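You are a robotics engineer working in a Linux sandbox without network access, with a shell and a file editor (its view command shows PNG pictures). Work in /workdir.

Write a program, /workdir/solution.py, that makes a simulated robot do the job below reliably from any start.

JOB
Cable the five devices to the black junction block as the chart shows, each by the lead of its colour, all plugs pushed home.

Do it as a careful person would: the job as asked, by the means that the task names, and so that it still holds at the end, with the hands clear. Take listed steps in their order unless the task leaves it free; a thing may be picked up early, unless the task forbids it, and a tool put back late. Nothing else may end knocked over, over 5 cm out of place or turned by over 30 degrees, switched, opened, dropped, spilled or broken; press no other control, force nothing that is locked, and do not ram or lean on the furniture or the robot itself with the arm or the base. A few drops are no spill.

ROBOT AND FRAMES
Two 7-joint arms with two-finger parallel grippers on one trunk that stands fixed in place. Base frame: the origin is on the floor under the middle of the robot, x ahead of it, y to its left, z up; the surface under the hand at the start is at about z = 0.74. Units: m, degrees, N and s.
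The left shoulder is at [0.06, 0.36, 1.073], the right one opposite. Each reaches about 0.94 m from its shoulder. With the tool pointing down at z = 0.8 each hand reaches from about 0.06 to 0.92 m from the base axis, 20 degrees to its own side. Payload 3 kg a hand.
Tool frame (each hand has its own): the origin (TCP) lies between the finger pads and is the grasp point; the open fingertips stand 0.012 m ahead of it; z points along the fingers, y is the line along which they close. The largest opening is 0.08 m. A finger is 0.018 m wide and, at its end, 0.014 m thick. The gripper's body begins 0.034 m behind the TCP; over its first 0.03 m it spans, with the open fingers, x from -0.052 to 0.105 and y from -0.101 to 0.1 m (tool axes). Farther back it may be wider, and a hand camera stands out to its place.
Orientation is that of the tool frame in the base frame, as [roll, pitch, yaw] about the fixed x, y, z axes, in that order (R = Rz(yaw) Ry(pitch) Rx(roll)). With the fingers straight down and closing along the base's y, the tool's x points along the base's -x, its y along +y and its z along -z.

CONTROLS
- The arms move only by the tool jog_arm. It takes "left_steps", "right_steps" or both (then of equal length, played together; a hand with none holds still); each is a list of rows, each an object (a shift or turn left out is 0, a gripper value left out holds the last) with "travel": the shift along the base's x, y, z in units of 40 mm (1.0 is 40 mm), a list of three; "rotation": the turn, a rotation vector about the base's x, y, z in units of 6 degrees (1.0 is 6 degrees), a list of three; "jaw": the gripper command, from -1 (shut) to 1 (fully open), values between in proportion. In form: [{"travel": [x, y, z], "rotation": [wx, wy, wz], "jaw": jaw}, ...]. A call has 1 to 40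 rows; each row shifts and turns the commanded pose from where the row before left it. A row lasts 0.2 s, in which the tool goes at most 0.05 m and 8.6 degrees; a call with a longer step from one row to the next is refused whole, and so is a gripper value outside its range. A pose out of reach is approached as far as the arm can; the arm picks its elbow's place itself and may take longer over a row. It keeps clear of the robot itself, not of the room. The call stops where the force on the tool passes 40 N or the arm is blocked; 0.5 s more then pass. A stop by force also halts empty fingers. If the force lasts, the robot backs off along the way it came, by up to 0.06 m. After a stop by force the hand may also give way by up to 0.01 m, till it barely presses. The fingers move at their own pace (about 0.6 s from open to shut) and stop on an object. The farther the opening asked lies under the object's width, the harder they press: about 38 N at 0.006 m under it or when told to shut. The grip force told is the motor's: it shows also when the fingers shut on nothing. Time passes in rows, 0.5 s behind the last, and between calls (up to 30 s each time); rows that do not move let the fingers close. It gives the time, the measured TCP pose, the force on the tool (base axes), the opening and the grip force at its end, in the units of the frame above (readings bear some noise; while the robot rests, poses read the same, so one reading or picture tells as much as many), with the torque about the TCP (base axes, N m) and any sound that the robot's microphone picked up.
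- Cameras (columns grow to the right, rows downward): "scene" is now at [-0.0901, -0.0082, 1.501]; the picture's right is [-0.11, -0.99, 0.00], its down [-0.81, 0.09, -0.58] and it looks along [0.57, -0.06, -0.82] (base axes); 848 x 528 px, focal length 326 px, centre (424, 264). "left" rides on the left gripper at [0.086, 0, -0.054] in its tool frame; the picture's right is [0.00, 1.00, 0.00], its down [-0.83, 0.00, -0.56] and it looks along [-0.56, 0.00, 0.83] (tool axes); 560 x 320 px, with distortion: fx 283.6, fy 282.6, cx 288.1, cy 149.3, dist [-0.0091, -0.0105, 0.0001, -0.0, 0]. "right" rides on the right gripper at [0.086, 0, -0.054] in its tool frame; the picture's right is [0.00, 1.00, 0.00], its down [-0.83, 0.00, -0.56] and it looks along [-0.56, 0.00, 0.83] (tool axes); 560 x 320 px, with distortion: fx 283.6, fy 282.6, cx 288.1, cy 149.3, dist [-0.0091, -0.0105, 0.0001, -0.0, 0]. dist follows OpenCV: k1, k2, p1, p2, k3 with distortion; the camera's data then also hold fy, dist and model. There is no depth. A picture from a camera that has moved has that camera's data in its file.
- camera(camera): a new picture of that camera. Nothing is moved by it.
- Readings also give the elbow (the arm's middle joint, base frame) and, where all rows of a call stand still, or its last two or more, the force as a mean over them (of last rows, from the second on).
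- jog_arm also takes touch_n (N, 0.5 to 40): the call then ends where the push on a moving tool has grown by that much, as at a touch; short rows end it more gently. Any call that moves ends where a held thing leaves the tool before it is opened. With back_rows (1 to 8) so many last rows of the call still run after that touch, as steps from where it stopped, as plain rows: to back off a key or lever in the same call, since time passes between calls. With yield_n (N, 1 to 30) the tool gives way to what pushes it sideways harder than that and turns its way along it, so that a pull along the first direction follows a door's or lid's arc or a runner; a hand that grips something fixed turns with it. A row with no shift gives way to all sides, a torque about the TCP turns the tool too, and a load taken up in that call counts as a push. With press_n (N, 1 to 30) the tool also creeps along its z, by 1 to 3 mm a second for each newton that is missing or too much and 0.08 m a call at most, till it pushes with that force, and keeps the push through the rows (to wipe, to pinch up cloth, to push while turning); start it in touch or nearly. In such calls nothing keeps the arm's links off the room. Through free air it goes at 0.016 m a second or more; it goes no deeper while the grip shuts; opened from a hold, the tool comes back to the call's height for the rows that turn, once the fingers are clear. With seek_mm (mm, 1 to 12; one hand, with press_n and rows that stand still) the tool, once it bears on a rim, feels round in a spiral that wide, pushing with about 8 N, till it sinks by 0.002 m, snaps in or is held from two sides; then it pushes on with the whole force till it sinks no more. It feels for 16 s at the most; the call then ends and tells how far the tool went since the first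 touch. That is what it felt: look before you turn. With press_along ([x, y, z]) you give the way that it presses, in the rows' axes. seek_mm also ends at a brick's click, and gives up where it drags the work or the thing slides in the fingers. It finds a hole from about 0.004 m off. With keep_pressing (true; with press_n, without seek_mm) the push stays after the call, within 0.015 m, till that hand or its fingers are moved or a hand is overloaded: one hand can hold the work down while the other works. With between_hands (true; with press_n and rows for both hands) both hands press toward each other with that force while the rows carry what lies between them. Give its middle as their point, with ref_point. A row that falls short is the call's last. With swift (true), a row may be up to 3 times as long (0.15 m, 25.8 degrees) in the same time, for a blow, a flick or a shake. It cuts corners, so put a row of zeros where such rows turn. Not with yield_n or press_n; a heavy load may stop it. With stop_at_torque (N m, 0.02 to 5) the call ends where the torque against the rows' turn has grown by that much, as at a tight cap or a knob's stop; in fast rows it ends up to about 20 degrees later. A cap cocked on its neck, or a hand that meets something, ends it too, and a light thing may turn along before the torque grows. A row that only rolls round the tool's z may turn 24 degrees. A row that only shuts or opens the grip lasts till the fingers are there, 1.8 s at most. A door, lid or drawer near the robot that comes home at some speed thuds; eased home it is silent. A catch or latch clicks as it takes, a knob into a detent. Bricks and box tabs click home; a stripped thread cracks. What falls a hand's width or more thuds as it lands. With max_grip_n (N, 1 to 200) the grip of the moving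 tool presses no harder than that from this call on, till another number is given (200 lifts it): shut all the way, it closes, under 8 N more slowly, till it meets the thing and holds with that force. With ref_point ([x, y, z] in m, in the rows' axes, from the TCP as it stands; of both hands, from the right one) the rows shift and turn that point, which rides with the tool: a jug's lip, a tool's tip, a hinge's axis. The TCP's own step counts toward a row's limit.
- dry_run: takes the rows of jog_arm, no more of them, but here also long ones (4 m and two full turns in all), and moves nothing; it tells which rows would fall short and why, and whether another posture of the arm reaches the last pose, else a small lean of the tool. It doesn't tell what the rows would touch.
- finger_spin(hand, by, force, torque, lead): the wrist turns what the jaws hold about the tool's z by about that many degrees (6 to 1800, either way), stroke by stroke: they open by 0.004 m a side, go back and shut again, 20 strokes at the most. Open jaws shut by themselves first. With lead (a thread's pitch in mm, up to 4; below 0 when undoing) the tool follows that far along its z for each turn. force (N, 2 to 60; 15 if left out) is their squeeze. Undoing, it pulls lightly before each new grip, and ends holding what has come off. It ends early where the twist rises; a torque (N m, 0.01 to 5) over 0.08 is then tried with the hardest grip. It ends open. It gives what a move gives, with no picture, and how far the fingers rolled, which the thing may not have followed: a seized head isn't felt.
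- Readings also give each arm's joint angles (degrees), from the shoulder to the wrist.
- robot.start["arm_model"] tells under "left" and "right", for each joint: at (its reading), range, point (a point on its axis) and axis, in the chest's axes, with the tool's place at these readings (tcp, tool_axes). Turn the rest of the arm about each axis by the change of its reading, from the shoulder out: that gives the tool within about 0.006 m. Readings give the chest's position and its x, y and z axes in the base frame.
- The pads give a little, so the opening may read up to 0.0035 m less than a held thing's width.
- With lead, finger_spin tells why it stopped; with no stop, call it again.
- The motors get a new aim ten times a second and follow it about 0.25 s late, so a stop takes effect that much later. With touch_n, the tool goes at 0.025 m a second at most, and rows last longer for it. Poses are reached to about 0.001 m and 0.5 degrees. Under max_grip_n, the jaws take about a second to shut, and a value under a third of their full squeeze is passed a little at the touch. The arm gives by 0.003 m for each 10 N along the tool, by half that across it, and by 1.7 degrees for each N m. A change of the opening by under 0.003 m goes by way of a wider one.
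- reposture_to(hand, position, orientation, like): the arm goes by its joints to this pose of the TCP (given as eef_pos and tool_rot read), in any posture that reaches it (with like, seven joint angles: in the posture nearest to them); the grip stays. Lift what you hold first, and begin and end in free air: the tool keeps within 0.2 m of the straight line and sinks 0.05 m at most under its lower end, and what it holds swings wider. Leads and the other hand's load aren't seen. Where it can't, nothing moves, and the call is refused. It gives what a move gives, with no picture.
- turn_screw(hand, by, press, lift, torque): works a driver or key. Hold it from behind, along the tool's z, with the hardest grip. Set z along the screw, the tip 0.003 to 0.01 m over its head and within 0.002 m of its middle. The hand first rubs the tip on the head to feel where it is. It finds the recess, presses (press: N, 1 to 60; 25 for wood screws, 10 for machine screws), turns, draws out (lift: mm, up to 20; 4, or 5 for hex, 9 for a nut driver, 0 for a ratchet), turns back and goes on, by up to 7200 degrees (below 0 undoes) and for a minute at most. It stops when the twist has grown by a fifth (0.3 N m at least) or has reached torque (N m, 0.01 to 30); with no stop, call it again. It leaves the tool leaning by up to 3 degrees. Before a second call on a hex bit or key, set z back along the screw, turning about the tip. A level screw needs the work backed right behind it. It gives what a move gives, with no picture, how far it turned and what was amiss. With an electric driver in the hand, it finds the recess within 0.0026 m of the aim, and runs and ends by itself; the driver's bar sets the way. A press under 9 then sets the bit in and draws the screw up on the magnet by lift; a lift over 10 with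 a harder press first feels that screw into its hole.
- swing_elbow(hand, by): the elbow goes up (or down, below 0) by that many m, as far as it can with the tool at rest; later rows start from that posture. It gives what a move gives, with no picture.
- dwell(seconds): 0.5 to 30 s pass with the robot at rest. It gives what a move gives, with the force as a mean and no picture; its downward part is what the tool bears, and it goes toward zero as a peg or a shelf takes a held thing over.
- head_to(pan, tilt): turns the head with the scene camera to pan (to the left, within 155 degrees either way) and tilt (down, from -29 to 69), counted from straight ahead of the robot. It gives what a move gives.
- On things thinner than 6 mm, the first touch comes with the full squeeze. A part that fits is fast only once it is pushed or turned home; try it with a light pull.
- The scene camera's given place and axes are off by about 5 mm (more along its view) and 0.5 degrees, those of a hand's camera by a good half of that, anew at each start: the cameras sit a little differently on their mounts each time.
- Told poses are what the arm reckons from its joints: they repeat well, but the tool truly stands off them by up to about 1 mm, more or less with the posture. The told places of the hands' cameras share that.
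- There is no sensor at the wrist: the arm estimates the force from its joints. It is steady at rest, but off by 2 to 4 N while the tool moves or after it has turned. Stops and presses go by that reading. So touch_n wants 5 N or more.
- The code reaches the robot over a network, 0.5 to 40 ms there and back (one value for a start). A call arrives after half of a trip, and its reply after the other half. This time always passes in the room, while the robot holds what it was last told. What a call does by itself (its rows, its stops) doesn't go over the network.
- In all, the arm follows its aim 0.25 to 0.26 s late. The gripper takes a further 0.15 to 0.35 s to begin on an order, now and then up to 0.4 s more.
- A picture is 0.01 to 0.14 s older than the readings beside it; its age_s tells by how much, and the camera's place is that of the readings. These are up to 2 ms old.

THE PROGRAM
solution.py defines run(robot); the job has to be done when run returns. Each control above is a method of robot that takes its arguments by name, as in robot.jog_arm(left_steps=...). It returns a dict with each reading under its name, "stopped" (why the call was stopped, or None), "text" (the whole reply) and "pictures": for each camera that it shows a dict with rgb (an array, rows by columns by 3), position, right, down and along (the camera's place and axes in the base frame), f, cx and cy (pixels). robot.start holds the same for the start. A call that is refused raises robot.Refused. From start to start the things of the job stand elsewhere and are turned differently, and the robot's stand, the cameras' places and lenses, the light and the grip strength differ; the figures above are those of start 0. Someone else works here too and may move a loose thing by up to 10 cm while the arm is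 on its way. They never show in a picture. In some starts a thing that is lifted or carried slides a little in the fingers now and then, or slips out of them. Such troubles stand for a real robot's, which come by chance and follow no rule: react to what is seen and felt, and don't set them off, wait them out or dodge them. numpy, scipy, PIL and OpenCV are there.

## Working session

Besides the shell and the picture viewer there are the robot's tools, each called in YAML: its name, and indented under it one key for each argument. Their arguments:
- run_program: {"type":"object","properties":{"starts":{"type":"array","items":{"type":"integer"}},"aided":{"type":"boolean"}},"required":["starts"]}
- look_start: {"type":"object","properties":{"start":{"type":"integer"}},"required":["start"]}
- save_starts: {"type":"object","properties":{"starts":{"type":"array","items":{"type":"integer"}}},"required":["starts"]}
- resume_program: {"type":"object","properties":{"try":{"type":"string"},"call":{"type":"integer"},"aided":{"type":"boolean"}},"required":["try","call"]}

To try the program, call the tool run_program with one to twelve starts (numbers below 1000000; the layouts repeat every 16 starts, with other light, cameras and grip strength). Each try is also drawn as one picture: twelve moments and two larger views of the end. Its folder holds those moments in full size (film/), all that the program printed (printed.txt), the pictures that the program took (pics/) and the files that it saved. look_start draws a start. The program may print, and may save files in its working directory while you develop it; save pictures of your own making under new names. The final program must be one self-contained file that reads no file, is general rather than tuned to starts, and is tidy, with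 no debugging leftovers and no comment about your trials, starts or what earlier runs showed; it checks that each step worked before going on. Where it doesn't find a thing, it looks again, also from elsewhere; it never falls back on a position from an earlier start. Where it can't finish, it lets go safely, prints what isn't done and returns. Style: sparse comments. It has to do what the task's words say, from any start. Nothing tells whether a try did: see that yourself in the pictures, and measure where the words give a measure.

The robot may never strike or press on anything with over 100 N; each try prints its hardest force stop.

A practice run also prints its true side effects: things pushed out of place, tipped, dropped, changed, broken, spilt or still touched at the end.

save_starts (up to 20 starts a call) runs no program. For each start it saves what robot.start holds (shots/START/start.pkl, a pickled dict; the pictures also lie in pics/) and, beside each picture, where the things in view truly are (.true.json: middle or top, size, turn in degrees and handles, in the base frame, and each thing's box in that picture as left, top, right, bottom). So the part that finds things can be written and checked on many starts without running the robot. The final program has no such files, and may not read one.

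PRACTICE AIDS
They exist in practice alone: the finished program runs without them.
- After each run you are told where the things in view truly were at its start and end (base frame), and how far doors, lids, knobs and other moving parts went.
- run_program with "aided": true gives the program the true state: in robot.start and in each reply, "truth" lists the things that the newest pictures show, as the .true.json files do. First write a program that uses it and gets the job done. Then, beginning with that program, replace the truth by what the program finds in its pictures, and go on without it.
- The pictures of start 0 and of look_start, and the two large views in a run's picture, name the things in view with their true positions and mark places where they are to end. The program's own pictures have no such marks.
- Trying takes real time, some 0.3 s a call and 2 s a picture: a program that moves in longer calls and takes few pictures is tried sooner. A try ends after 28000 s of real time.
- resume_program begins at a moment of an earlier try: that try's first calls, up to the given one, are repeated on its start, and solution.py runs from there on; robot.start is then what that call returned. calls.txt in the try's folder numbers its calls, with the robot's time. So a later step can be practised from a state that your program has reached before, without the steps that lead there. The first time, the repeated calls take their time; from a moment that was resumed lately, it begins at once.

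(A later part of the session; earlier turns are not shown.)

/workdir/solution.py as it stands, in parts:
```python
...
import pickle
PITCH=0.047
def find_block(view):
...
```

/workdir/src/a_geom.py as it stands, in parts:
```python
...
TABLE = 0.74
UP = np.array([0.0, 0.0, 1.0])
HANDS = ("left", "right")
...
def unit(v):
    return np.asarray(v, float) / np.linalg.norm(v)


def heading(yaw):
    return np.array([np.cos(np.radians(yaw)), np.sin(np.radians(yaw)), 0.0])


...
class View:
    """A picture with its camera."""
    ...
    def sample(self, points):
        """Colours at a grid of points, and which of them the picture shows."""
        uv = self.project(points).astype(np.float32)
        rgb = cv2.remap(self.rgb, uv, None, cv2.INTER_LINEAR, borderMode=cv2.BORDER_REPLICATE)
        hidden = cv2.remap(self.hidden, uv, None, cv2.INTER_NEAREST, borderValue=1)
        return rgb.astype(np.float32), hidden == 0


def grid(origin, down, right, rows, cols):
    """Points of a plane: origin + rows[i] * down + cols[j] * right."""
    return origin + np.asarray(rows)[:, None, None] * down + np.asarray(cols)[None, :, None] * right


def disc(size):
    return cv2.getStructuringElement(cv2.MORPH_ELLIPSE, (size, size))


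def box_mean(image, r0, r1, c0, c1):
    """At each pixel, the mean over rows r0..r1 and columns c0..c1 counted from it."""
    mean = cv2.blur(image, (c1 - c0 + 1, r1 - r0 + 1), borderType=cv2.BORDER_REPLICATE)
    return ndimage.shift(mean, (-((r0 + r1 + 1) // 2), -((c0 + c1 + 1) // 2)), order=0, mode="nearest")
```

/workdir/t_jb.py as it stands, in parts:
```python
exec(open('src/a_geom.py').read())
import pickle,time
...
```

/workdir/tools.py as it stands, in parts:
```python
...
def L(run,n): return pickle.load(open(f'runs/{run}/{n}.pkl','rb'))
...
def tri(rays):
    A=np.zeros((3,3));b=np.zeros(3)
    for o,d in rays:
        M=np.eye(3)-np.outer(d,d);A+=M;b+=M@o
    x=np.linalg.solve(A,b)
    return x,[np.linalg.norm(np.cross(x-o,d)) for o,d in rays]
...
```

View /workdir/tmp/a.png

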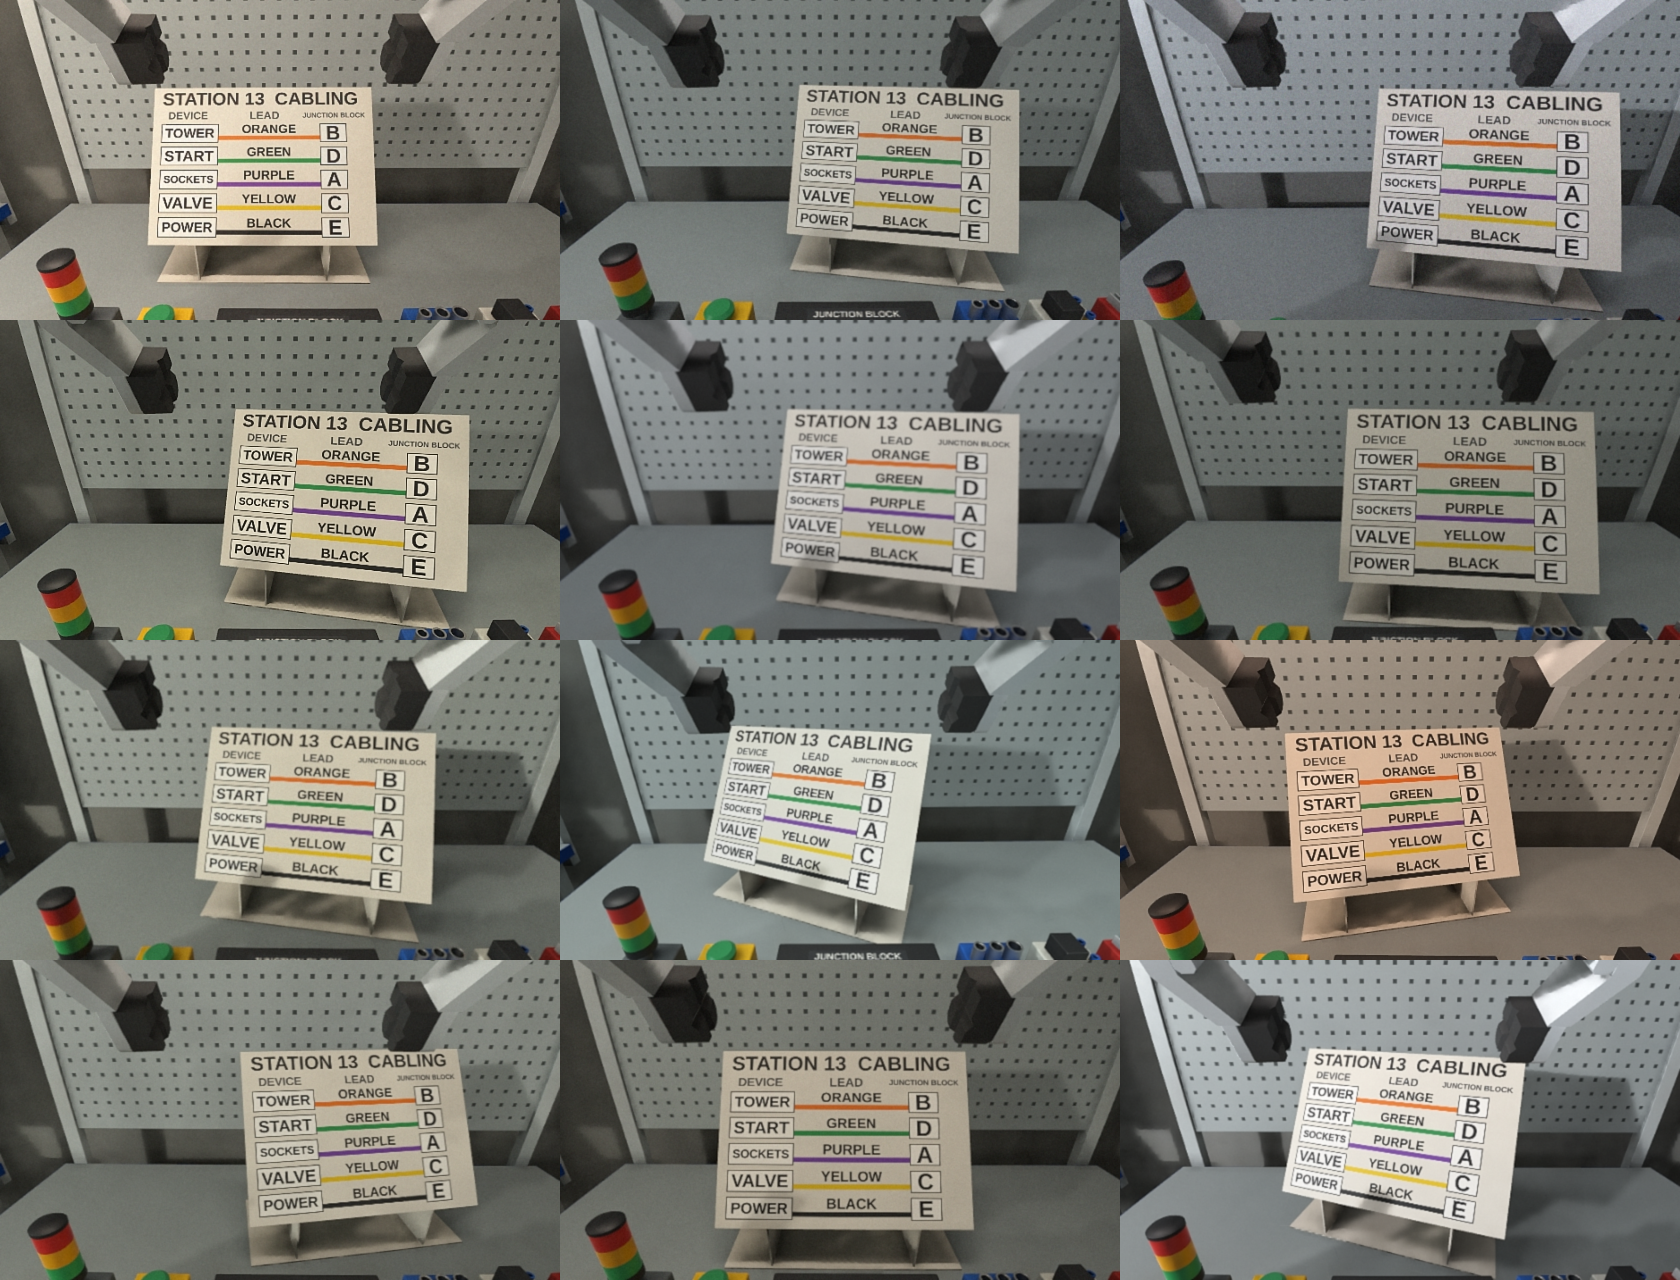

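```bash
cd /workdir && cat > t_ring.py <<'EOF'
import sys,time,pickle
exec(open('src/a_geom.py').read())
from tools import L
PITCH=0.047
exec(open('solution.py').read().split('PITCH=0.047')[1].split('def run')[0])
S=[1,2,3,4,5,6,8,9,10,12,13,14]
def find_rings(view, centre, yaw):
    px=0.0005
    u0=(view.pos-centre)@heading(yaw+90)
    pts=grid(centre*[1,1,0],UP,heading(yaw+90),TABLE+np.arange(0.018,0.066,px),u0+np.arange(-0.17,0.17,px))
    rgb,seen=view.sample(pts)
    grey=np.sqrt(rgb.mean(2))
    radius=np.hypot(*np.mgrid[-24:25,-24:25])
    weights=[np.maximum(1-np.abs(radius-r)/2,0).astype(np.float32) for r in range(8,24,2)]
    total=sum(weights)
    mean=cv2.filter2D(grey,-1,total/total.sum())
    spread=cv2.filter2D(grey**2,-1,total/total.sum())-mean**2
    rings=[cv2.filter2D(grey,-1,w/w.sum()) for w in weights]
    round_part=sum(w.sum()*(r-mean)**2 for w,r in zip(weights,rings))/total.sum()
    score=round_part/(spread+0.05)*cv2.erode(seen.astype(np.uint8),disc(45))
    return score,pts,rgb
rows=[]
for s in S[:]:
    sc,c,yaw=find_block(View(L(f'009_start{s}','scene')[0]))
    out=[]
    for n in ['row1_left','row3_left','row2_right']:
        score,pts,rgb=find_rings(View(L(f'009_start{s}',n)[0]),c,yaw)
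        im=np.vstack([rgb[::-1,::-1],np.repeat(score[::-1,::-1,None]*255,3,2)[30:-30]])
        out.append(im)
        pk=np.argwhere((score==cv2.dilate(score,disc(41)))&(score>0.15))
        print(s,n,sorted([round(float(score[i,j]),2) for i,j in pk])[::-1])
    rows.append(np.hstack(out))
cv2.imwrite('tmp/a.png',np.vstack(rows)[:,:,::-1].clip(0,255).astype(np.uint8))
EOF
python t_ring.py
```

```text
1 row1_left [0.78, 0.7, 0.64, 0.45, 0.43, 0.43, 0.43, 0.27, 0.24, 0.22, 0.21, 0.2, 0.18, 0.18, 0.17, 0.17, 0.17, 0.16]
1 row3_left [0.67, 0.64, 0.63, 0.63, 0.6, 0.6, 0.59, 0.47, 0.47, 0.38, 0.38, 0.38, 0.37, 0.37, 0.36, 0.35, 0.34, 0.33, 0.3, 0.25, 0.22, 0.21, 0.18, 0.17, 0.17]
1 row2_right [0.8, 0.7, 0.69, 0.47, 0.44, 0.43, 0.42, 0.3, 0.26, 0.25, 0.24, 0.23, 0.22, 0.2, 0.2, 0.2, 0.19, 0.19, 0.17, 0.15]
2 row1_left [0.72, 0.67, 0.62, 0.55, 0.31, 0.29, 0.27, 0.22, 0.19, 0.18, 0.17]
2 row3_left [0.69, 0.68, 0.67, 0.67, 0.65, 0.63, 0.38, 0.35, 0.29, 0.28, 0.23, 0.23, 0.18, 0.17, 0.17, 0.16]
2 row2_right [0.76, 0.74, 0.69, 0.68, 0.47, 0.37, 0.33, 0.29, 0.27, 0.26, 0.24, 0.22, 0.19, 0.18, 0.18, 0.17, 0.16, 0.16, 0.15, 0.15]
3 row1_left [0.83, 0.83, 0.57, 0.34, 0.28, 0.28, 0.25, 0.25, 0.25, 0.24, 0.24, 0.24, 0.22, 0.22, 0.2, 0.19, 0.19, 0.19, 0.17, 0.17, 0.17, 0.17, 0.16, 0.16, 0.16, 0.15]
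3 row3_left [0.65, 0.65, 0.62, 0.59, 0.57, 0.45, 0.31, 0.3, 0.28, 0.27, 0.26, 0.26, 0.25, 0.24, 0.23, 0.18, 0.17, 0.17, 0.17, 0.16, 0.16, 0.15]
3 row2_right [0.83, 0.73, 0.66, 0.49, 0.46, 0.35, 0.28, 0.27, 0.26, 0.25, 0.23, 0.22, 0.22, 0.21, 0.21, 0.2, 0.2, 0.2, 0.19, 0.16, 0.16, 0.16, 0.15]
4 row1_left [0.79, 0.68, 0.64, 0.46, 0.35, 0.32, 0.28, 0.27, 0.26, 0.25, 0.22, 0.2, 0.19, 0.19, 0.19, 0.19, 0.16, 0.16, 0.15]
4 row3_left [0.65, 0.63, 0.63, 0.62, 0.62, 0.59, 0.52, 0.38, 0.37, 0.35, 0.34, 0.32, 0.31, 0.31, 0.3, 0.27, 0.26, 0.24, 0.2, 0.17, 0.16, 0.15, 0.15, 0.15]
4 row2_right [0.83, 0.76, 0.72, 0.43, 0.28, 0.26, 0.26, 0.24, 0.23, 0.22, 0.22, 0.21, 0.19, 0.17, 0.16, 0.16, 0.15, 0.15]
5 row1_left [0.77, 0.75, 0.69, 0.49, 0.47, 0.38, 0.34, 0.32, 0.3, 0.26, 0.25, 0.24, 0.23, 0.22, 0.22, 0.2, 0.19, 0.19, 0.17, 0.16, 0.16, 0.15]
5 row3_left [0.72, 0.71, 0.69, 0.69, 0.68, 0.62, 0.59, 0.51, 0.49, 0.45, 0.44, 0.4, 0.37, 0.36, 0.33, 0.33, 0.32, 0.27, 0.27, 0.22, 0.22, 0.21, 0.18, 0.18, 0.17, 0.17, 0.17, 0.15]
5 row2_right [0.74, 0.59, 0.51, 0.49, 0.4, 0.29, 0.24, 0.23, 0.21, 0.2, 0.19, 0.18, 0.18, 0.17, 0.17, 0.16]
6 row1_left [0.81, 0.73, 0.69, 0.24, 0.23, 0.23, 0.22, 0.22, 0.21, 0.2, 0.19, 0.17, 0.17, 0.16, 0.16, 0.16]
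6 row3_left [0.7, 0.69, 0.68, 0.66, 0.66, 0.65, 0.55, 0.3, 0.29, 0.27, 0.27, 0.26, 0.25, 0.23, 0.23, 0.22, 0.21, 0.19, 0.18, 0.18, 0.18, 0.17, 0.17, 0.15]
6 row2_right [0.8, 0.69, 0.66, 0.31, 0.28, 0.24, 0.24, 0.22, 0.21, 0.21, 0.2, 0.19, 0.19, 0.18, 0.18, 0.18, 0.18, 0.17, 0.17, 0.16, 0.16]
8 row1_left [0.75, 0.74, 0.64, 0.48, 0.47, 0.38, 0.31, 0.31, 0.29, 0.24, 0.23, 0.22, 0.22, 0.21, 0.2, 0.19, 0.19, 0.19, 0.17, 0.16, 0.15]
8 row3_left [0.67, 0.64, 0.64, 0.64, 0.61, 0.52, 0.49, 0.48, 0.44, 0.42, 0.4, 0.38, 0.37, 0.37, 0.34, 0.32, 0.3, 0.22, 0.21, 0.2, 0.19, 0.18, 0.17, 0.17, 0.16, 0.15]
8 row2_right [0.75, 0.7, 0.68, 0.61, 0.4, 0.35, 0.34, 0.26, 0.25, 0.24, 0.23, 0.23, 0.21, 0.2, 0.2, 0.18, 0.18, 0.17, 0.17, 0.17, 0.16, 0.15, 0.15, 0.15, 0.15]
9 row1_left [0.78, 0.7, 0.69, 0.68, 0.46, 0.45, 0.32, 0.28, 0.28, 0.27, 0.27, 0.26, 0.23, 0.23, 0.22, 0.21, 0.19, 0.19, 0.19, 0.18, 0.18, 0.17, 0.16]
9 row3_left [0.72, 0.72, 0.71, 0.7, 0.65, 0.6, 0.55, 0.46, 0.4, 0.39, 0.35, 0.32, 0.3, 0.29, 0.26, 0.24, 0.24, 0.2, 0.18, 0.18, 0.18, 0.18, 0.16, 0.16]
9 row2_right [0.74, 0.57, 0.56, 0.37, 0.32, 0.32, 0.3, 0.29, 0.28, 0.27, 0.21, 0.2, 0.19, 0.17, 0.16, 0.16, 0.16, 0.15]
10 row1_left [0.79, 0.74, 0.59, 0.43, 0.3, 0.28, 0.26, 0.25, 0.24, 0.22, 0.21, 0.21, 0.2, 0.2, 0.2, 0.19, 0.16, 0.16]
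10 row3_left [0.66, 0.62, 0.62, 0.61, 0.59, 0.39, 0.31, 0.31, 0.3, 0.29, 0.28, 0.28, 0.26, 0.25, 0.21, 0.21, 0.2, 0.19, 0.18]
10 row2_right [0.83, 0.74, 0.68, 0.31, 0.31, 0.28, 0.25, 0.24, 0.24, 0.24, 0.23, 0.23, 0.23, 0.22, 0.2, 0.19, 0.19, 0.19, 0.19, 0.19, 0.19, 0.18, 0.17, 0.17, 0.16, 0.16]
12 row1_left [0.85, 0.82, 0.63, 0.3, 0.29, 0.26, 0.26, 0.25, 0.24, 0.23, 0.23, 0.22, 0.21, 0.2, 0.19, 0.18, 0.18, 0.18, 0.17, 0.16]
12 row3_left [0.66, 0.65, 0.64, 0.63, 0.6, 0.46, 0.32, 0.32, 0.3, 0.29, 0.28, 0.27, 0.25, 0.25, 0.24, 0.22, 0.21, 0.2, 0.18, 0.18, 0.17, 0.16, 0.15]
12 row2_right [0.8, 0.67, 0.63, 0.45, 0.44, 0.33, 0.27, 0.22, 0.22, 0.22, 0.2, 0.19, 0.19, 0.19, 0.19, 0.18, 0.18, 0.17, 0.17, 0.16, 0.15]
13 row1_left [0.81, 0.77, 0.62, 0.39, 0.38, 0.35, 0.31, 0.28, 0.27, 0.25, 0.24, 0.22, 0.22, 0.22, 0.21, 0.19, 0.19, 0.18, 0.18, 0.18, 0.16]
13 row3_left [0.74, 0.65, 0.65, 0.65, 0.64, 0.64, 0.6, 0.36, 0.33, 0.33, 0.32, 0.32, 0.31, 0.31, 0.3, 0.3, 0.29, 0.29, 0.28, 0.26, 0.21, 0.19, 0.18, 0.18, 0.16]
13 row2_right [0.82, 0.71, 0.68, 0.54, 0.49, 0.45, 0.4, 0.35, 0.34, 0.31, 0.28, 0.28, 0.28, 0.25, 0.23, 0.22, 0.21, 0.2, 0.19, 0.19, 0.18, 0.17, 0.17, 0.17, 0.16, 0.15]
14 row1_left [0.78, 0.74, 0.62, 0.35, 0.35, 0.32, 0.3, 0.28, 0.25, 0.23, 0.22, 0.2, 0.19, 0.17, 0.17, 0.17, 0.16, 0.16, 0.16, 0.16, 0.15, 0.15]
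14 row3_left [0.69, 0.65, 0.63, 0.61, 0.58, 0.35, 0.32, 0.31, 0.31, 0.3, 0.27, 0.25, 0.23, 0.23, 0.23, 0.22, 0.21, 0.21, 0.2, 0.19, 0.18, 0.18, 0.16, 0.16, 0.16, 0.15, 0.15, 0.15, 0.15]
14 row2_right [0.82, 0.75, 0.67, 0.48, 0.42, 0.36, 0.34, 0.33, 0.32, 0.31, 0.28, 0.28, 0.25, 0.24, 0.22, 0.22, 0.19, 0.19, 0.18, 0.18, 0.17, 0.17, 0.16, 0.16, 0.15, 0.15]
```

View /workdir/tmp/a.png

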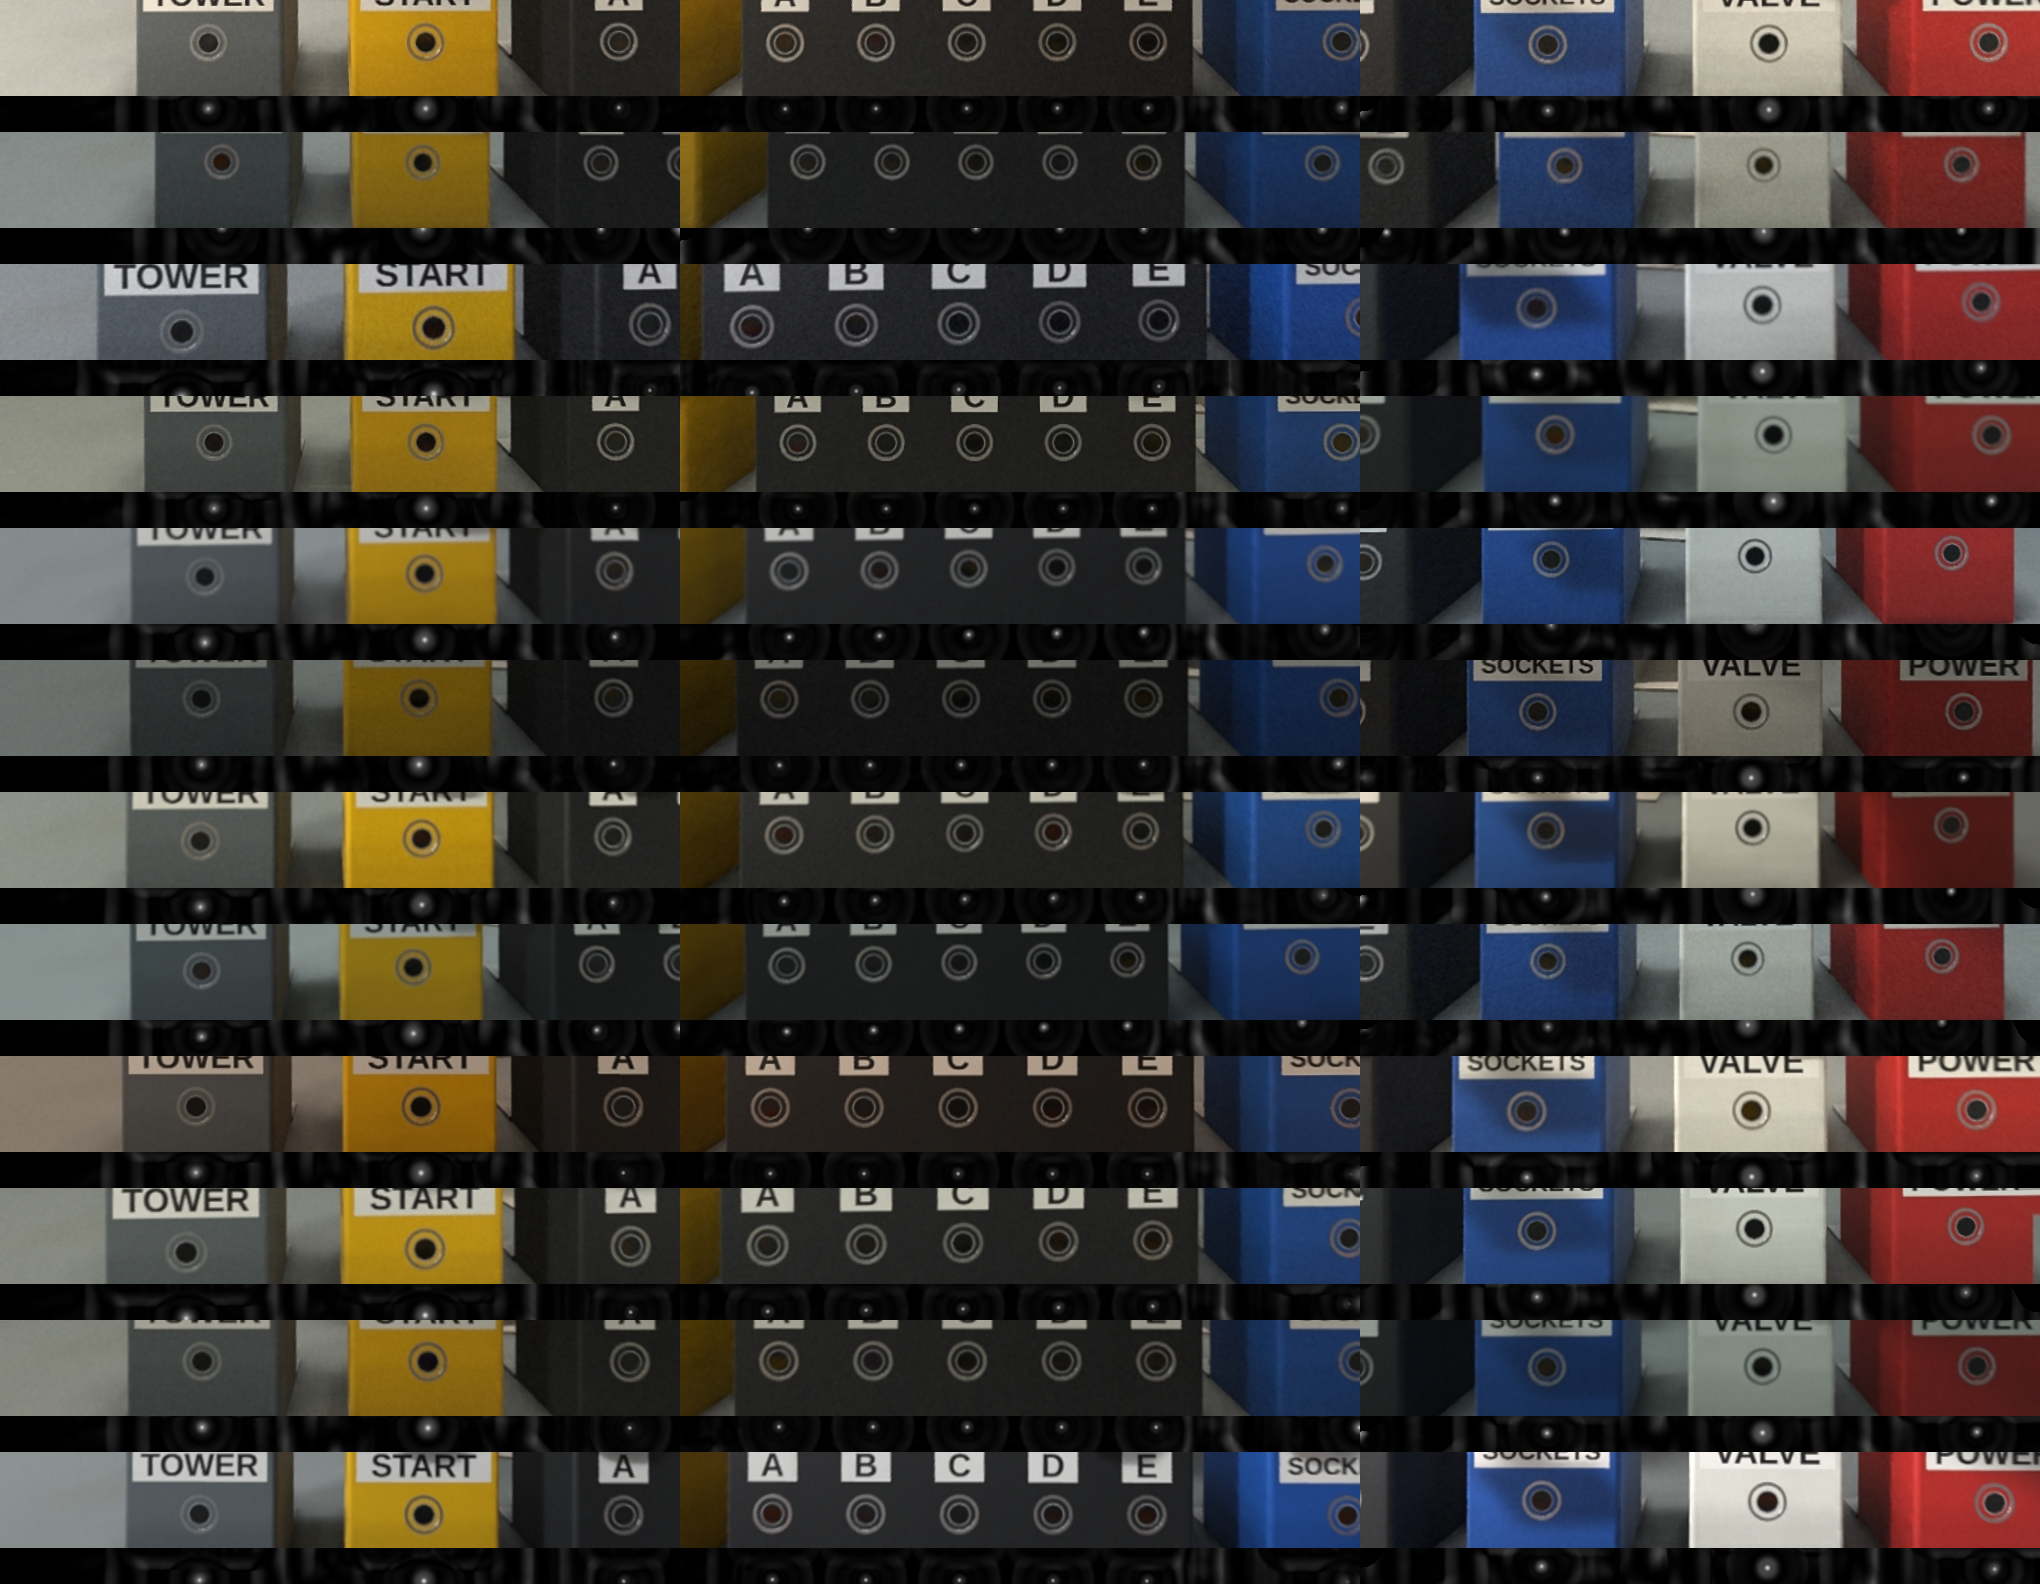

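```bash
cd /workdir && cat > src/b_row.py <<'EOF'


PITCH = 0.047


class Row:
    """The upright plane of the devices' faces; `ahead` points into it."""

    def __init__(self, centre, yaw):
        self.centre = np.array([centre[0], centre[1], 0.0])
        self.yaw = yaw
        self.ahead, self.left = heading(yaw), heading(yaw + 90)

    def at(self, depth, side, z):
        return self.centre - depth * self.ahead + side * self.left + z * UP

    def depth(self, points):
        return (self.centre - points) @ self.ahead

    def side(self, points):
        return (points - self.centre) @ self.left


def find_block(view):
    """The row, roughly, from the five white labels of the junction block."""
    best, row = 0.6, None
    rows, cols = np.arange(0.35, 0.9, PITCH / 16), np.arange(-0.5, 0.5, PITCH / 16)
    for yaw in np.arange(-15, 15.1, 1.5):
        points = grid((TABLE + 0.066) * UP, heading(yaw), heading(yaw + 90), rows, cols)
        light = np.log(view.sample(points)[0].mean(2) + 20)
        label, gap = box_mean(light, -2, 2, -3, 3), box_mean(light, -2, 2, -2, 2)
        label = label - np.maximum(np.roll(gap, -8, 1), np.roll(gap, 8, 1))
        five = [np.roll(label, 16 * k, 1) for k in range(-2, 3)]
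        score = np.mean(five, 0) + np.min(five, 0)
        if score.max() > best:
            best, row = score.max(), Row(points[np.unravel_index(score.argmax(), score.shape)], yaw)
    return row


def find_rings(view, row):
    """Points of the row's plane that the picture is round about."""
    px = 0.0005
    points = grid(row.at(0, row.side(view.pos), TABLE), UP, row.left, np.arange(0.008, 0.076, px), np.arange(-0.19, 0.19, px))
    rgb, seen = view.sample(points)
    tone = np.sqrt(rgb)
    radius = np.hypot(*np.mgrid[-24:25, -24:25])
    bands = [np.maximum(1 - np.abs(radius - r) / 2, 0) for r in range(8, 24, 2)]
    whole = sum(bands)
    mean = cv2.filter2D(tone, -1, whole / whole.sum())
    spread = (cv2.filter2D(tone ** 2, -1, whole / whole.sum()) - mean ** 2).sum(2)
    rings = sum(float(band.sum() / whole.sum()) * (cv2.filter2D(tone, -1, band / band.sum()) - mean) ** 2 for band in bands)
    inside = cv2.erode(seen.astype(np.uint8), disc(41), borderValue=0)
    score = rings.sum(2) / (spread + 0.15) * inside
    peaks = np.argwhere((score == cv2.dilate(score, np.ones((61, 61)))) & (score > 0.45))
    return [points[i, j] for i, j in peaks]


def meeting_point(rays):
    across = [np.eye(3) - np.outer(way, way) for _, way in rays]
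    point = np.linalg.solve(sum(across), sum(a @ start for a, (start, _) in zip(across, rays)))
    return point, max(np.linalg.norm(a @ (point - start)) for a, (start, _) in zip(across, rays))
EOF
cat > t_tri.py <<'EOF'
import sys,time,pickle
exec(open('src/a_geom.py').read()); exec(open('src/b_row.py').read())
from tools import L
np.set_printoptions(precision=1,suppress=True,linewidth=200)
S=[1,2,3,4,5,6,8,9,10,12,13,14]
crops=[]
res={}
for s in S:
    row=find_block(View(L(f'009_start{s}','scene')[0]))
    out={}
    for h in HANDS:
        vs=[View(L(f'009_start{s}',f'row{i}_{h}')[0]) for i in range(4)]
        hits=[(v,p) for v in vs for p in find_rings(v,row)]
        pts=[]
        for (v1,p1),(v2,p2) in itertools.combinations(hits,2):
            if v1 is not v2 and np.linalg.norm(p1-p2)<0.024:
                q,e=meeting_point([(v1.pos,unit(p1-v1.pos)),(v2.pos,unit(p2-v2.pos))])
                if e<0.002: pts.append(q)
        out[h]=np.array(pts)
        P=out[h]
        print(s,h,len(hits),len(pts),'dx',(P[:,0]-row.centre[0]).mean().round(4),'sd',P[:,0].std().round(4),'z',((P[:,2].mean()-0.782)*1000).round(1),'sd',(P[:,2].std()*1000).round(1), 'u',np.sort((P[:,1]-row.centre[1])*1000))
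    res[s]=out
    crops.append(np.hstack([L(f'009_start{s}','chart')[0]['rgb'][215:320,100:200],L(f'009_start{s}','chart')[0]['rgb'][215:320,380:480]]))
pickle.dump(res,open('tmp/tri.pkl','wb'))
cv2.imwrite('tmp/a.png',cv2.resize(np.vstack([np.hstack(crops[i:i+4]) for i in range(0,12,4)]),None,fx=2,fy=2,interpolation=cv2.INTER_CUBIC)[:,:,::-1])
EOF
time python t_tri.py
```

```text
1 left 16 10 dx 0.0022 sd 0.0002 z 1.6 sd 0.1 u [-49.8  -3.8  42.3  87.9  87.9  88.1 186.1 186.2 186.2 296.2]
1 right 15 8 dx -0.0005 sd 0.0006 z 1.9 sd 0.2 u [-413.5 -303.7 -303.4 -302.9 -193.   -94.9  -49.2   -2.9]
2 left 17 12 dx 0.0138 sd 0.0073 z 2.1 sd 3.4 u [-52.7  -6.7  38.5  39.3  39.8  68.5  85.2  85.3  85.9 183.9 183.9 294.4]
2 right 18 9 dx 0.0182 sd 0.0005 z -1.5 sd 0.3 u [-416.7 -306.  -305.9 -195.5  -97.3  -97.   -51.    -4.8   41.5]
3 left 15 8 dx -0.0116 sd 0.011 z 0.4 sd 6.0 u [-49.4  -4.3  40.9  57.   86.5  86.8 185.7 296.1]
3 right 14 6 dx -0.0098 sd 0.0013 z 4.5 sd 0.6 u [-414.2 -305.2 -194.7  -96.5  -50.4   -4.3]
4 left 16 10 dx 0.0059 sd 0.0004 z -2.3 sd 0.3 u [-51.9  -5.8  40.1  85.8  86.   86.  183.7 183.9 184.1 293.7]
4 right 15 8 dx 0.0016 sd 0.0003 z 3.7 sd 0.2 u [-414.8 -304.6 -304.5 -304.2 -194.4  -96.3  -50.5   -4.2]
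5 left 16 10 dx 0.0062 sd 0.0005 z 0.3 sd 0.3 u [-53.5  -7.7  38.2  83.9  84.2  84.3 181.8 182.1 182.5 292. ]
5 right 16 8 dx 0.0066 sd 0.0003 z 2.9 sd 0.2 u [-415.1 -304.9 -304.8 -304.7 -194.7  -96.6  -50.2   -4.4]
6 left 16 10 dx 0.0019 sd 0.0009 z 3.6 sd 0.5 u [-47.   -1.3  44.5  90.7  90.8  91.1 188.6 189.3 189.9 300.1]
6 right 16 8 dx 0.0058 sd 0.0012 z -4.3 sd 0.6 u [-406.4 -298.  -297.4 -296.1 -186.6  -88.1  -41.9    4.1]
8 left 16 10 dx 0.0058 sd 0.0005 z 0.0 sd 0.2 u [-53.   -6.7  39.6  85.3  85.6  85.6 183.3 183.6 183.9 293.5]
8 right 16 8 dx 0.0046 sd 0.0002 z -0.5 sd 0.2 u [-413.8 -303.7 -303.6 -303.6 -193.4  -95.5  -49.6   -3.3]
9 left 17 12 dx 0.0128 sd 0.0005 z -1.8 sd 0.4 u [-48.1  -2.6  43.1  43.3  43.5  89.2  89.5  89.5 186.8 187.2 187.6 297.1]
9 right 16 7 dx 0.0097 sd 0.0009 z -2.1 sd 0.3 u [-411.1 -301.6 -301.4 -191.7  -93.4  -47.4   -1.2]
10 left 16 10 dx -0.0043 sd 0.0006 z 0.6 sd 0.3 u [-46.4  -0.8  45.3  90.7  91.3  91.3 188.7 189.  189.3 299.1]
10 right 16 8 dx -0.0034 sd 0.0004 z -1.9 sd 0.4 u [-406.9 -297.  -296.5 -296.3 -186.6  -88.7  -42.7    3.4]
12 left 16 8 dx -0.0063 sd 0.0014 z -0.7 sd 0.9 u [-51.7  -6.1  39.8  85.1  85.5  86.9 184.6 295.1]
12 right 14 6 dx -0.0043 sd 0.0018 z 0.8 sd 1.2 u [-410.9 -302.7 -192.   -93.4  -47.2   -0.7]
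13 left 15 8 dx -0.0041 sd 0.0004 z 5.1 sd 0.2 u [-48.2  -2.6  43.5  89.6  89.9  90.  187.9 297.8]
13 right 15 8 dx 0.0039 sd 0.0003 z -1.7 sd 0.2 u [-412.1 -302.2 -302.1 -302.  -192.1  -93.8  -47.6   -1.3]
14 left 17 10 dx -0.0032 sd 0.0008 z -5.8 sd 0.4 u [-47.5  -1.3  44.8  90.8  90.8  90.9 188.3 189.1 189.8 298.7]
14 right 15 8 dx -0.0042 sd 0.0006 z 1.4 sd 0.6 u [-412.  -302.3 -301.7 -301.3 -191.5  -93.9  -47.9   -2. ]
real	0m18.058s
user	0m17.871s
sys	0m0.310s
```

View /workdir/tmp/a.png

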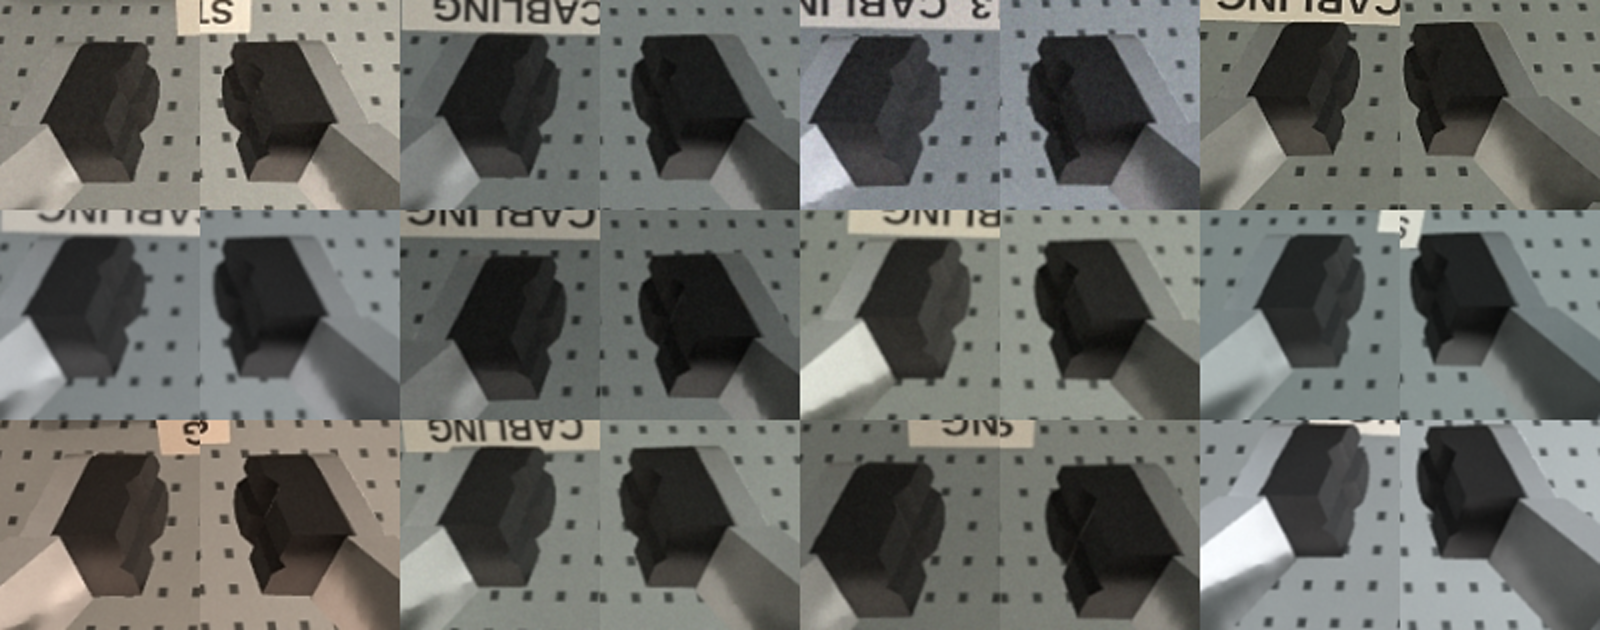

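```bash
cd /workdir && sed -i 's/^PITCH = 0.047/PITCH = 0.046/' src/b_row.py && cat > t_pad.py <<'EOF'
import sys,time,pickle
exec(open('src/a_geom.py').read()); exec(open('src/b_row.py').read())
from tools import L
np.set_printoptions(precision=1,suppress=True,linewidth=200)
S=[1,2,3,4,5,6,8,9,10,12,13,14]
def padim(v,side,px=0.0002):
    # plane 0.1 ahead of the camera
    pts=grid(v.pos+0.1*v.axes[2],v.axes[1],side*v.axes[0],np.arange(0.018,0.064,px),np.arange(0.026,0.07,px))
    return np.log(v.sample(pts)[0].mean(2)+15)
ims=[]
for s in S:
    for h in HANDS:
        vs=[View(L(f'009_start{s}',n)[0]) for n in [f'row{i}_{h}' for i in range(4)]+['survey_'+h]+(['chart'] if h=='left' else [])]
        for side in (-1,1):
            ims.append(np.mean([padim(v,side) for v in vs],0).astype(np.float32))
ref=ims[0]
for it in range(3):
    al=[];sh=[]
    for im in ims:
        hp=lambda a:cv2.GaussianBlur(a,(0,0),1.5)-cv2.GaussianBlur(a,(0,0),6)
        r=cv2.matchTemplate(hp(im),hp(ref)[30:-30,30:-30],cv2.TM_CCOEFF_NORMED)
        i,j=np.unravel_index(r.argmax(),r.shape); sh.append((i-30,j-30))
    sh=np.array(sh); m=sh.mean(0)
    al=[ndimage.shift(im,-(d-m),order=1,mode='nearest') for im,d in zip(ims,sh)]
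    ref=np.mean(al,0).astype(np.float32)
print(sh.reshape(-1,4))
im=cv2.resize(((ref-ref.min())/(ref.max()-ref.min())*255).astype(np.uint8),None,fx=4,fy=4,interpolation=cv2.INTER_CUBIC)
im=cv2.cvtColor(im,cv2.COLOR_GRAY2BGR)
for k in range(0,230,10):
    cv2.line(im,(k*4,0),(k*4,8),(0,0,255));cv2.line(im,(0,k*4),(8,k*4),(0,0,255))
    cv2.putText(im,str(k),(k*4,20),0,0.35,(0,0,255));cv2.putText(im,str(k),(10,k*4),0,0.35,(0,0,255))
cv2.imwrite('tmp/a.png',im); np.save('tmp/padref.npy',ref)
EOF
python t_pad.py
```

```text
[[  7   4   6  -9]
 [  7  22   5   0]
 [  0   7   1   3]
 [ -2  -8  -4  -2]
 [  6  30   4   4]
 [ 28  18  26  -1]
 [-16  -2 -14 -30]
 [ 24  20  24  -4]
 [ -8  19  -9 -18]
 [ 16  15  14   2]
 [ 12  -1  10  10]
 [-17 -30 -20   1]
 [ -7  -9  -6   3]
 [ -1 -15   0  16]
 [-14  -7 -16 -27]
 [ -9   1 -10 -15]
 [ -1  -5  -1   4]
 [ -9 -28  -9  16]
 [ -8   7  -8 -11]
 [  8 -14   9   6]
 [ 14  30  15  27]
 [-11  -6 -12  -3]
 [-30 -11 -30 -19]
 [ 12  13  13 -10]]
```

View /workdir/tmp/a.png

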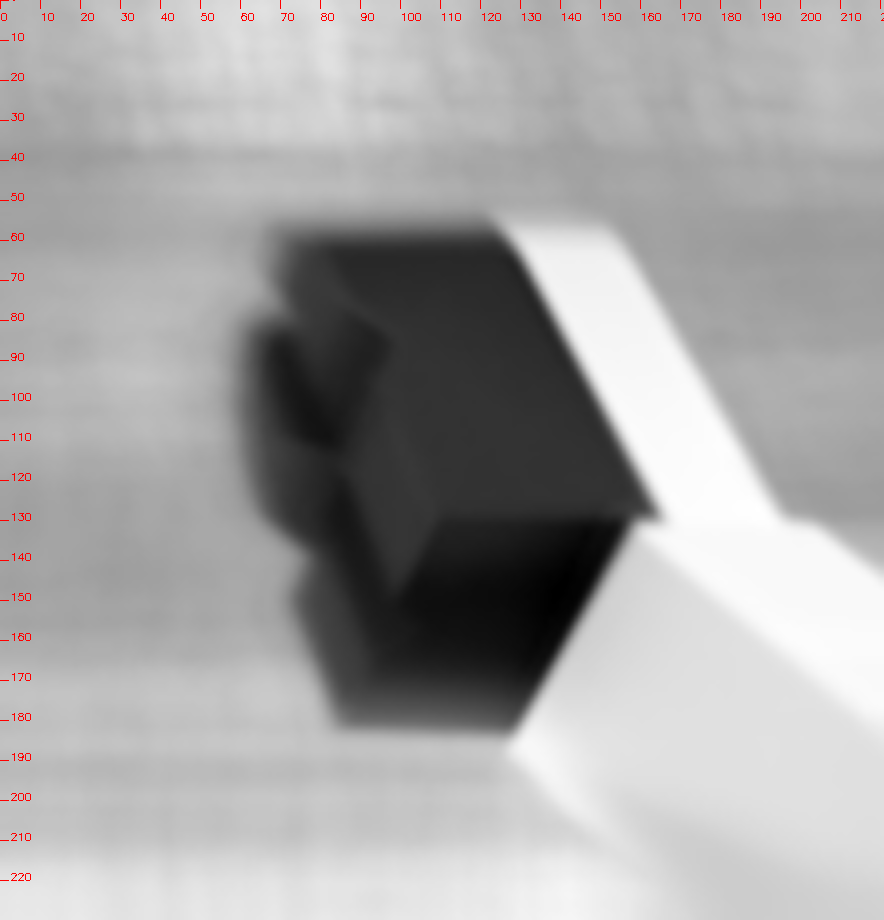

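```bash
cd /workdir && cat > src/b_mount.py <<'EOF'


PAD_OUTLINE = np.array([(396, 296), (512, 296), (590, 440), (578, 440), (518, 546), (428, 542), (406, 480), (416, 458),
                        (388, 434), (380, 380), (384, 344), (402, 336)]) / 1000


def mount_error(views):
    """Where a hand's camera truly sits (in its own axes), from where it sees the open fingers' pads."""
    px, corner, depth = 0.002, np.array([0.24, 0.16]), 0.083
    shape = np.zeros((260, 240), np.uint8)
    cv2.fillPoly(shape, [np.round((PAD_OUTLINE - corner) / px).astype(np.int32)], 1)
    edges = lambda image: cv2.GaussianBlur(image, (0, 0), 1.5) - cv2.GaussianBlur(image, (0, 0), 4)
    outline = -edges(shape.astype(np.float32))[55:-55, 55:-55]
    seen = []
    for side in (1, -1):
        planes = [grid(v.pos + v.axes[2], v.axes[1], side * v.axes[0], corner[1] + px * np.arange(260), corner[0] + px * np.arange(240)) for v in views]
        light = np.mean([np.log(v.sample(plane)[0].mean(2) + 15) for v, plane in zip(views, planes)], 0)
        match = cv2.matchTemplate(edges(light), outline, cv2.TM_CCORR)
        seen.append((np.array(np.unravel_index(match.argmax(), match.shape))[::-1] - 55) * px)
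    middle = np.array([0.51, 0.43])
    wide, down = middle + np.mean(seen, 0)
    true_depth = depth * middle[0] / wide
    return np.array([(seen[1][0] - seen[0][0]) / 2 * true_depth, middle[1] * depth - down * true_depth, depth - true_depth])
EOF
cat > t_tri.py <<'EOF'
import sys,time,pickle
for f in ['a_geom','b_row','b_mount']: exec(open(f'src/{f}.py').read())
from tools import L
np.set_printoptions(precision=1,suppress=True,linewidth=200)
S=[1,2,3,4,5,6,8,9,10,12,13,14]
Z=[];D=[]
for s in S:
    row=find_block(View(L(f'009_start{s}','scene')[0]))
    out={}
    for h in HANDS:
        vs=[View(L(f'009_start{s}',f'row{i}_{h}')[0]) for i in range(4)]
        m=mount_error(vs)
        for v in vs: v.pos=v.pos+m@v.axes
        hits=[(v,p) for v in vs for p in find_rings(v,row)]
        pts=[]
        for (v1,p1),(v2,p2) in itertools.combinations(hits,2):
            if v1 is not v2 and np.linalg.norm(p1-p2)<0.024:
                q,e=meeting_point([(v1.pos,unit(p1-v1.pos)),(v2.pos,unit(p2-v2.pos))])
                if e<0.002: pts.append(q)
        out[h]=P=np.array(pts)
        Z.append(np.median(P[:,2])-0.782)
        print(s,h,m*1000,'dx',np.median(P[:,0]-row.centre[0]).round(4),'z',(Z[-1]*1000).round(1),end=' | ')
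    d=[a-b for a in out['left'] for b in out['right'] if abs(a[1]-b[1])<0.01]
    D.append(np.median(d,0)); print(D[-1]*1000)
print(np.mean(Z)*1000,np.std(Z)*1000,np.mean(D,0)*1000,np.std(D,0)*1000)
EOF
time python t_tri.py
```

```text
1 left [ 1.1 -1.3 -0.8] dx -0.0005 z 1.0 | 1 right [1.8 0.6 3.3] dx 0.0012 z 0.8 | [-1.3 -1.7  0.4]
2 left [0.4 0.6 1.4] dx 0.0167 z 0.9 | 2 right [-0.5 -0.2 -1.7] dx 0.0159 z -0.8 | [ 1.  -1.   1.7]
3 left [2.2 1.7 5.2] dx -0.0086 z 1.4 | 3 right [ 1.6 -3.1  2.5] dx -0.0071 z 0.5 | [-3.9  1.4  1.9]
4 left [ 3.   0.8 -6.5] dx -0.0016 z 1.7 | 4 right [ 1.9 -2.8  2.2] dx -0.0004 z 0.3 | [-1.2 -0.5  1.3]
5 left [2.9 1.4 0.2] dx 0.0085 z 1.3 | 5 right [ 1.  -1.2  2.4] dx 0.0093 z 0.6 | [-0.9 -1.7  0.7]
6 left [-0.8 -1.1  1.3] dx 0.001 z 2.0 | 6 right [-3.3  1.4 -6.1] dx -0.0002 z 0.2 | [ 0.2 -2.7  2.2]
8 left [-1.   0.8 -1. ] dx 0.0059 z 1.2 | 8 right [-2.5  0.1  0. ] dx 0.005 z -0.4 | [ 1.8 -2.   0.8]
9 left [ 1.8  0.2 -6.3] dx 0.0059 z 1.9 | 9 right [ 1.4  0.8 -2.3] dx 0.0065 z -0.3 | [-1.8 -0.3  2.6]
10 left [-0.8  0.  -0.3] dx -0.0059 z 0.8 | 10 right [-3.8  0.6 -2.3] dx -0.006 z -0.3 | [-0.9 -1.   1.3]
12 left [ 1.5  1.1 -0.7] dx -0.0047 z 1.0 | 12 right [-1.7 -2.  -1.3] dx -0.0031 z -0.9 | [-2.6 -1.9  3. ]
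13 left [0.3 1.7 8.5] dx 0.0037 z 1.9 | 13 right [-0.3  1.2 -1.3] dx 0.0029 z 0.1 | [0.6 0.  2. ]
14 left [ 0.2  3.5 -4.5] dx -0.0062 z -0.4 | 14 right [ 1.8 -1.8  0.3] dx -0.0064 z -0.3 | [-0.6 -1.  -1.2]
0.5910305160704102 0.8574989701779359 [-0.8 -1.   1.4] [1.5 1.  1.1]
real	0m19.378s
user	0m19.255s
sys	0m0.363s
```

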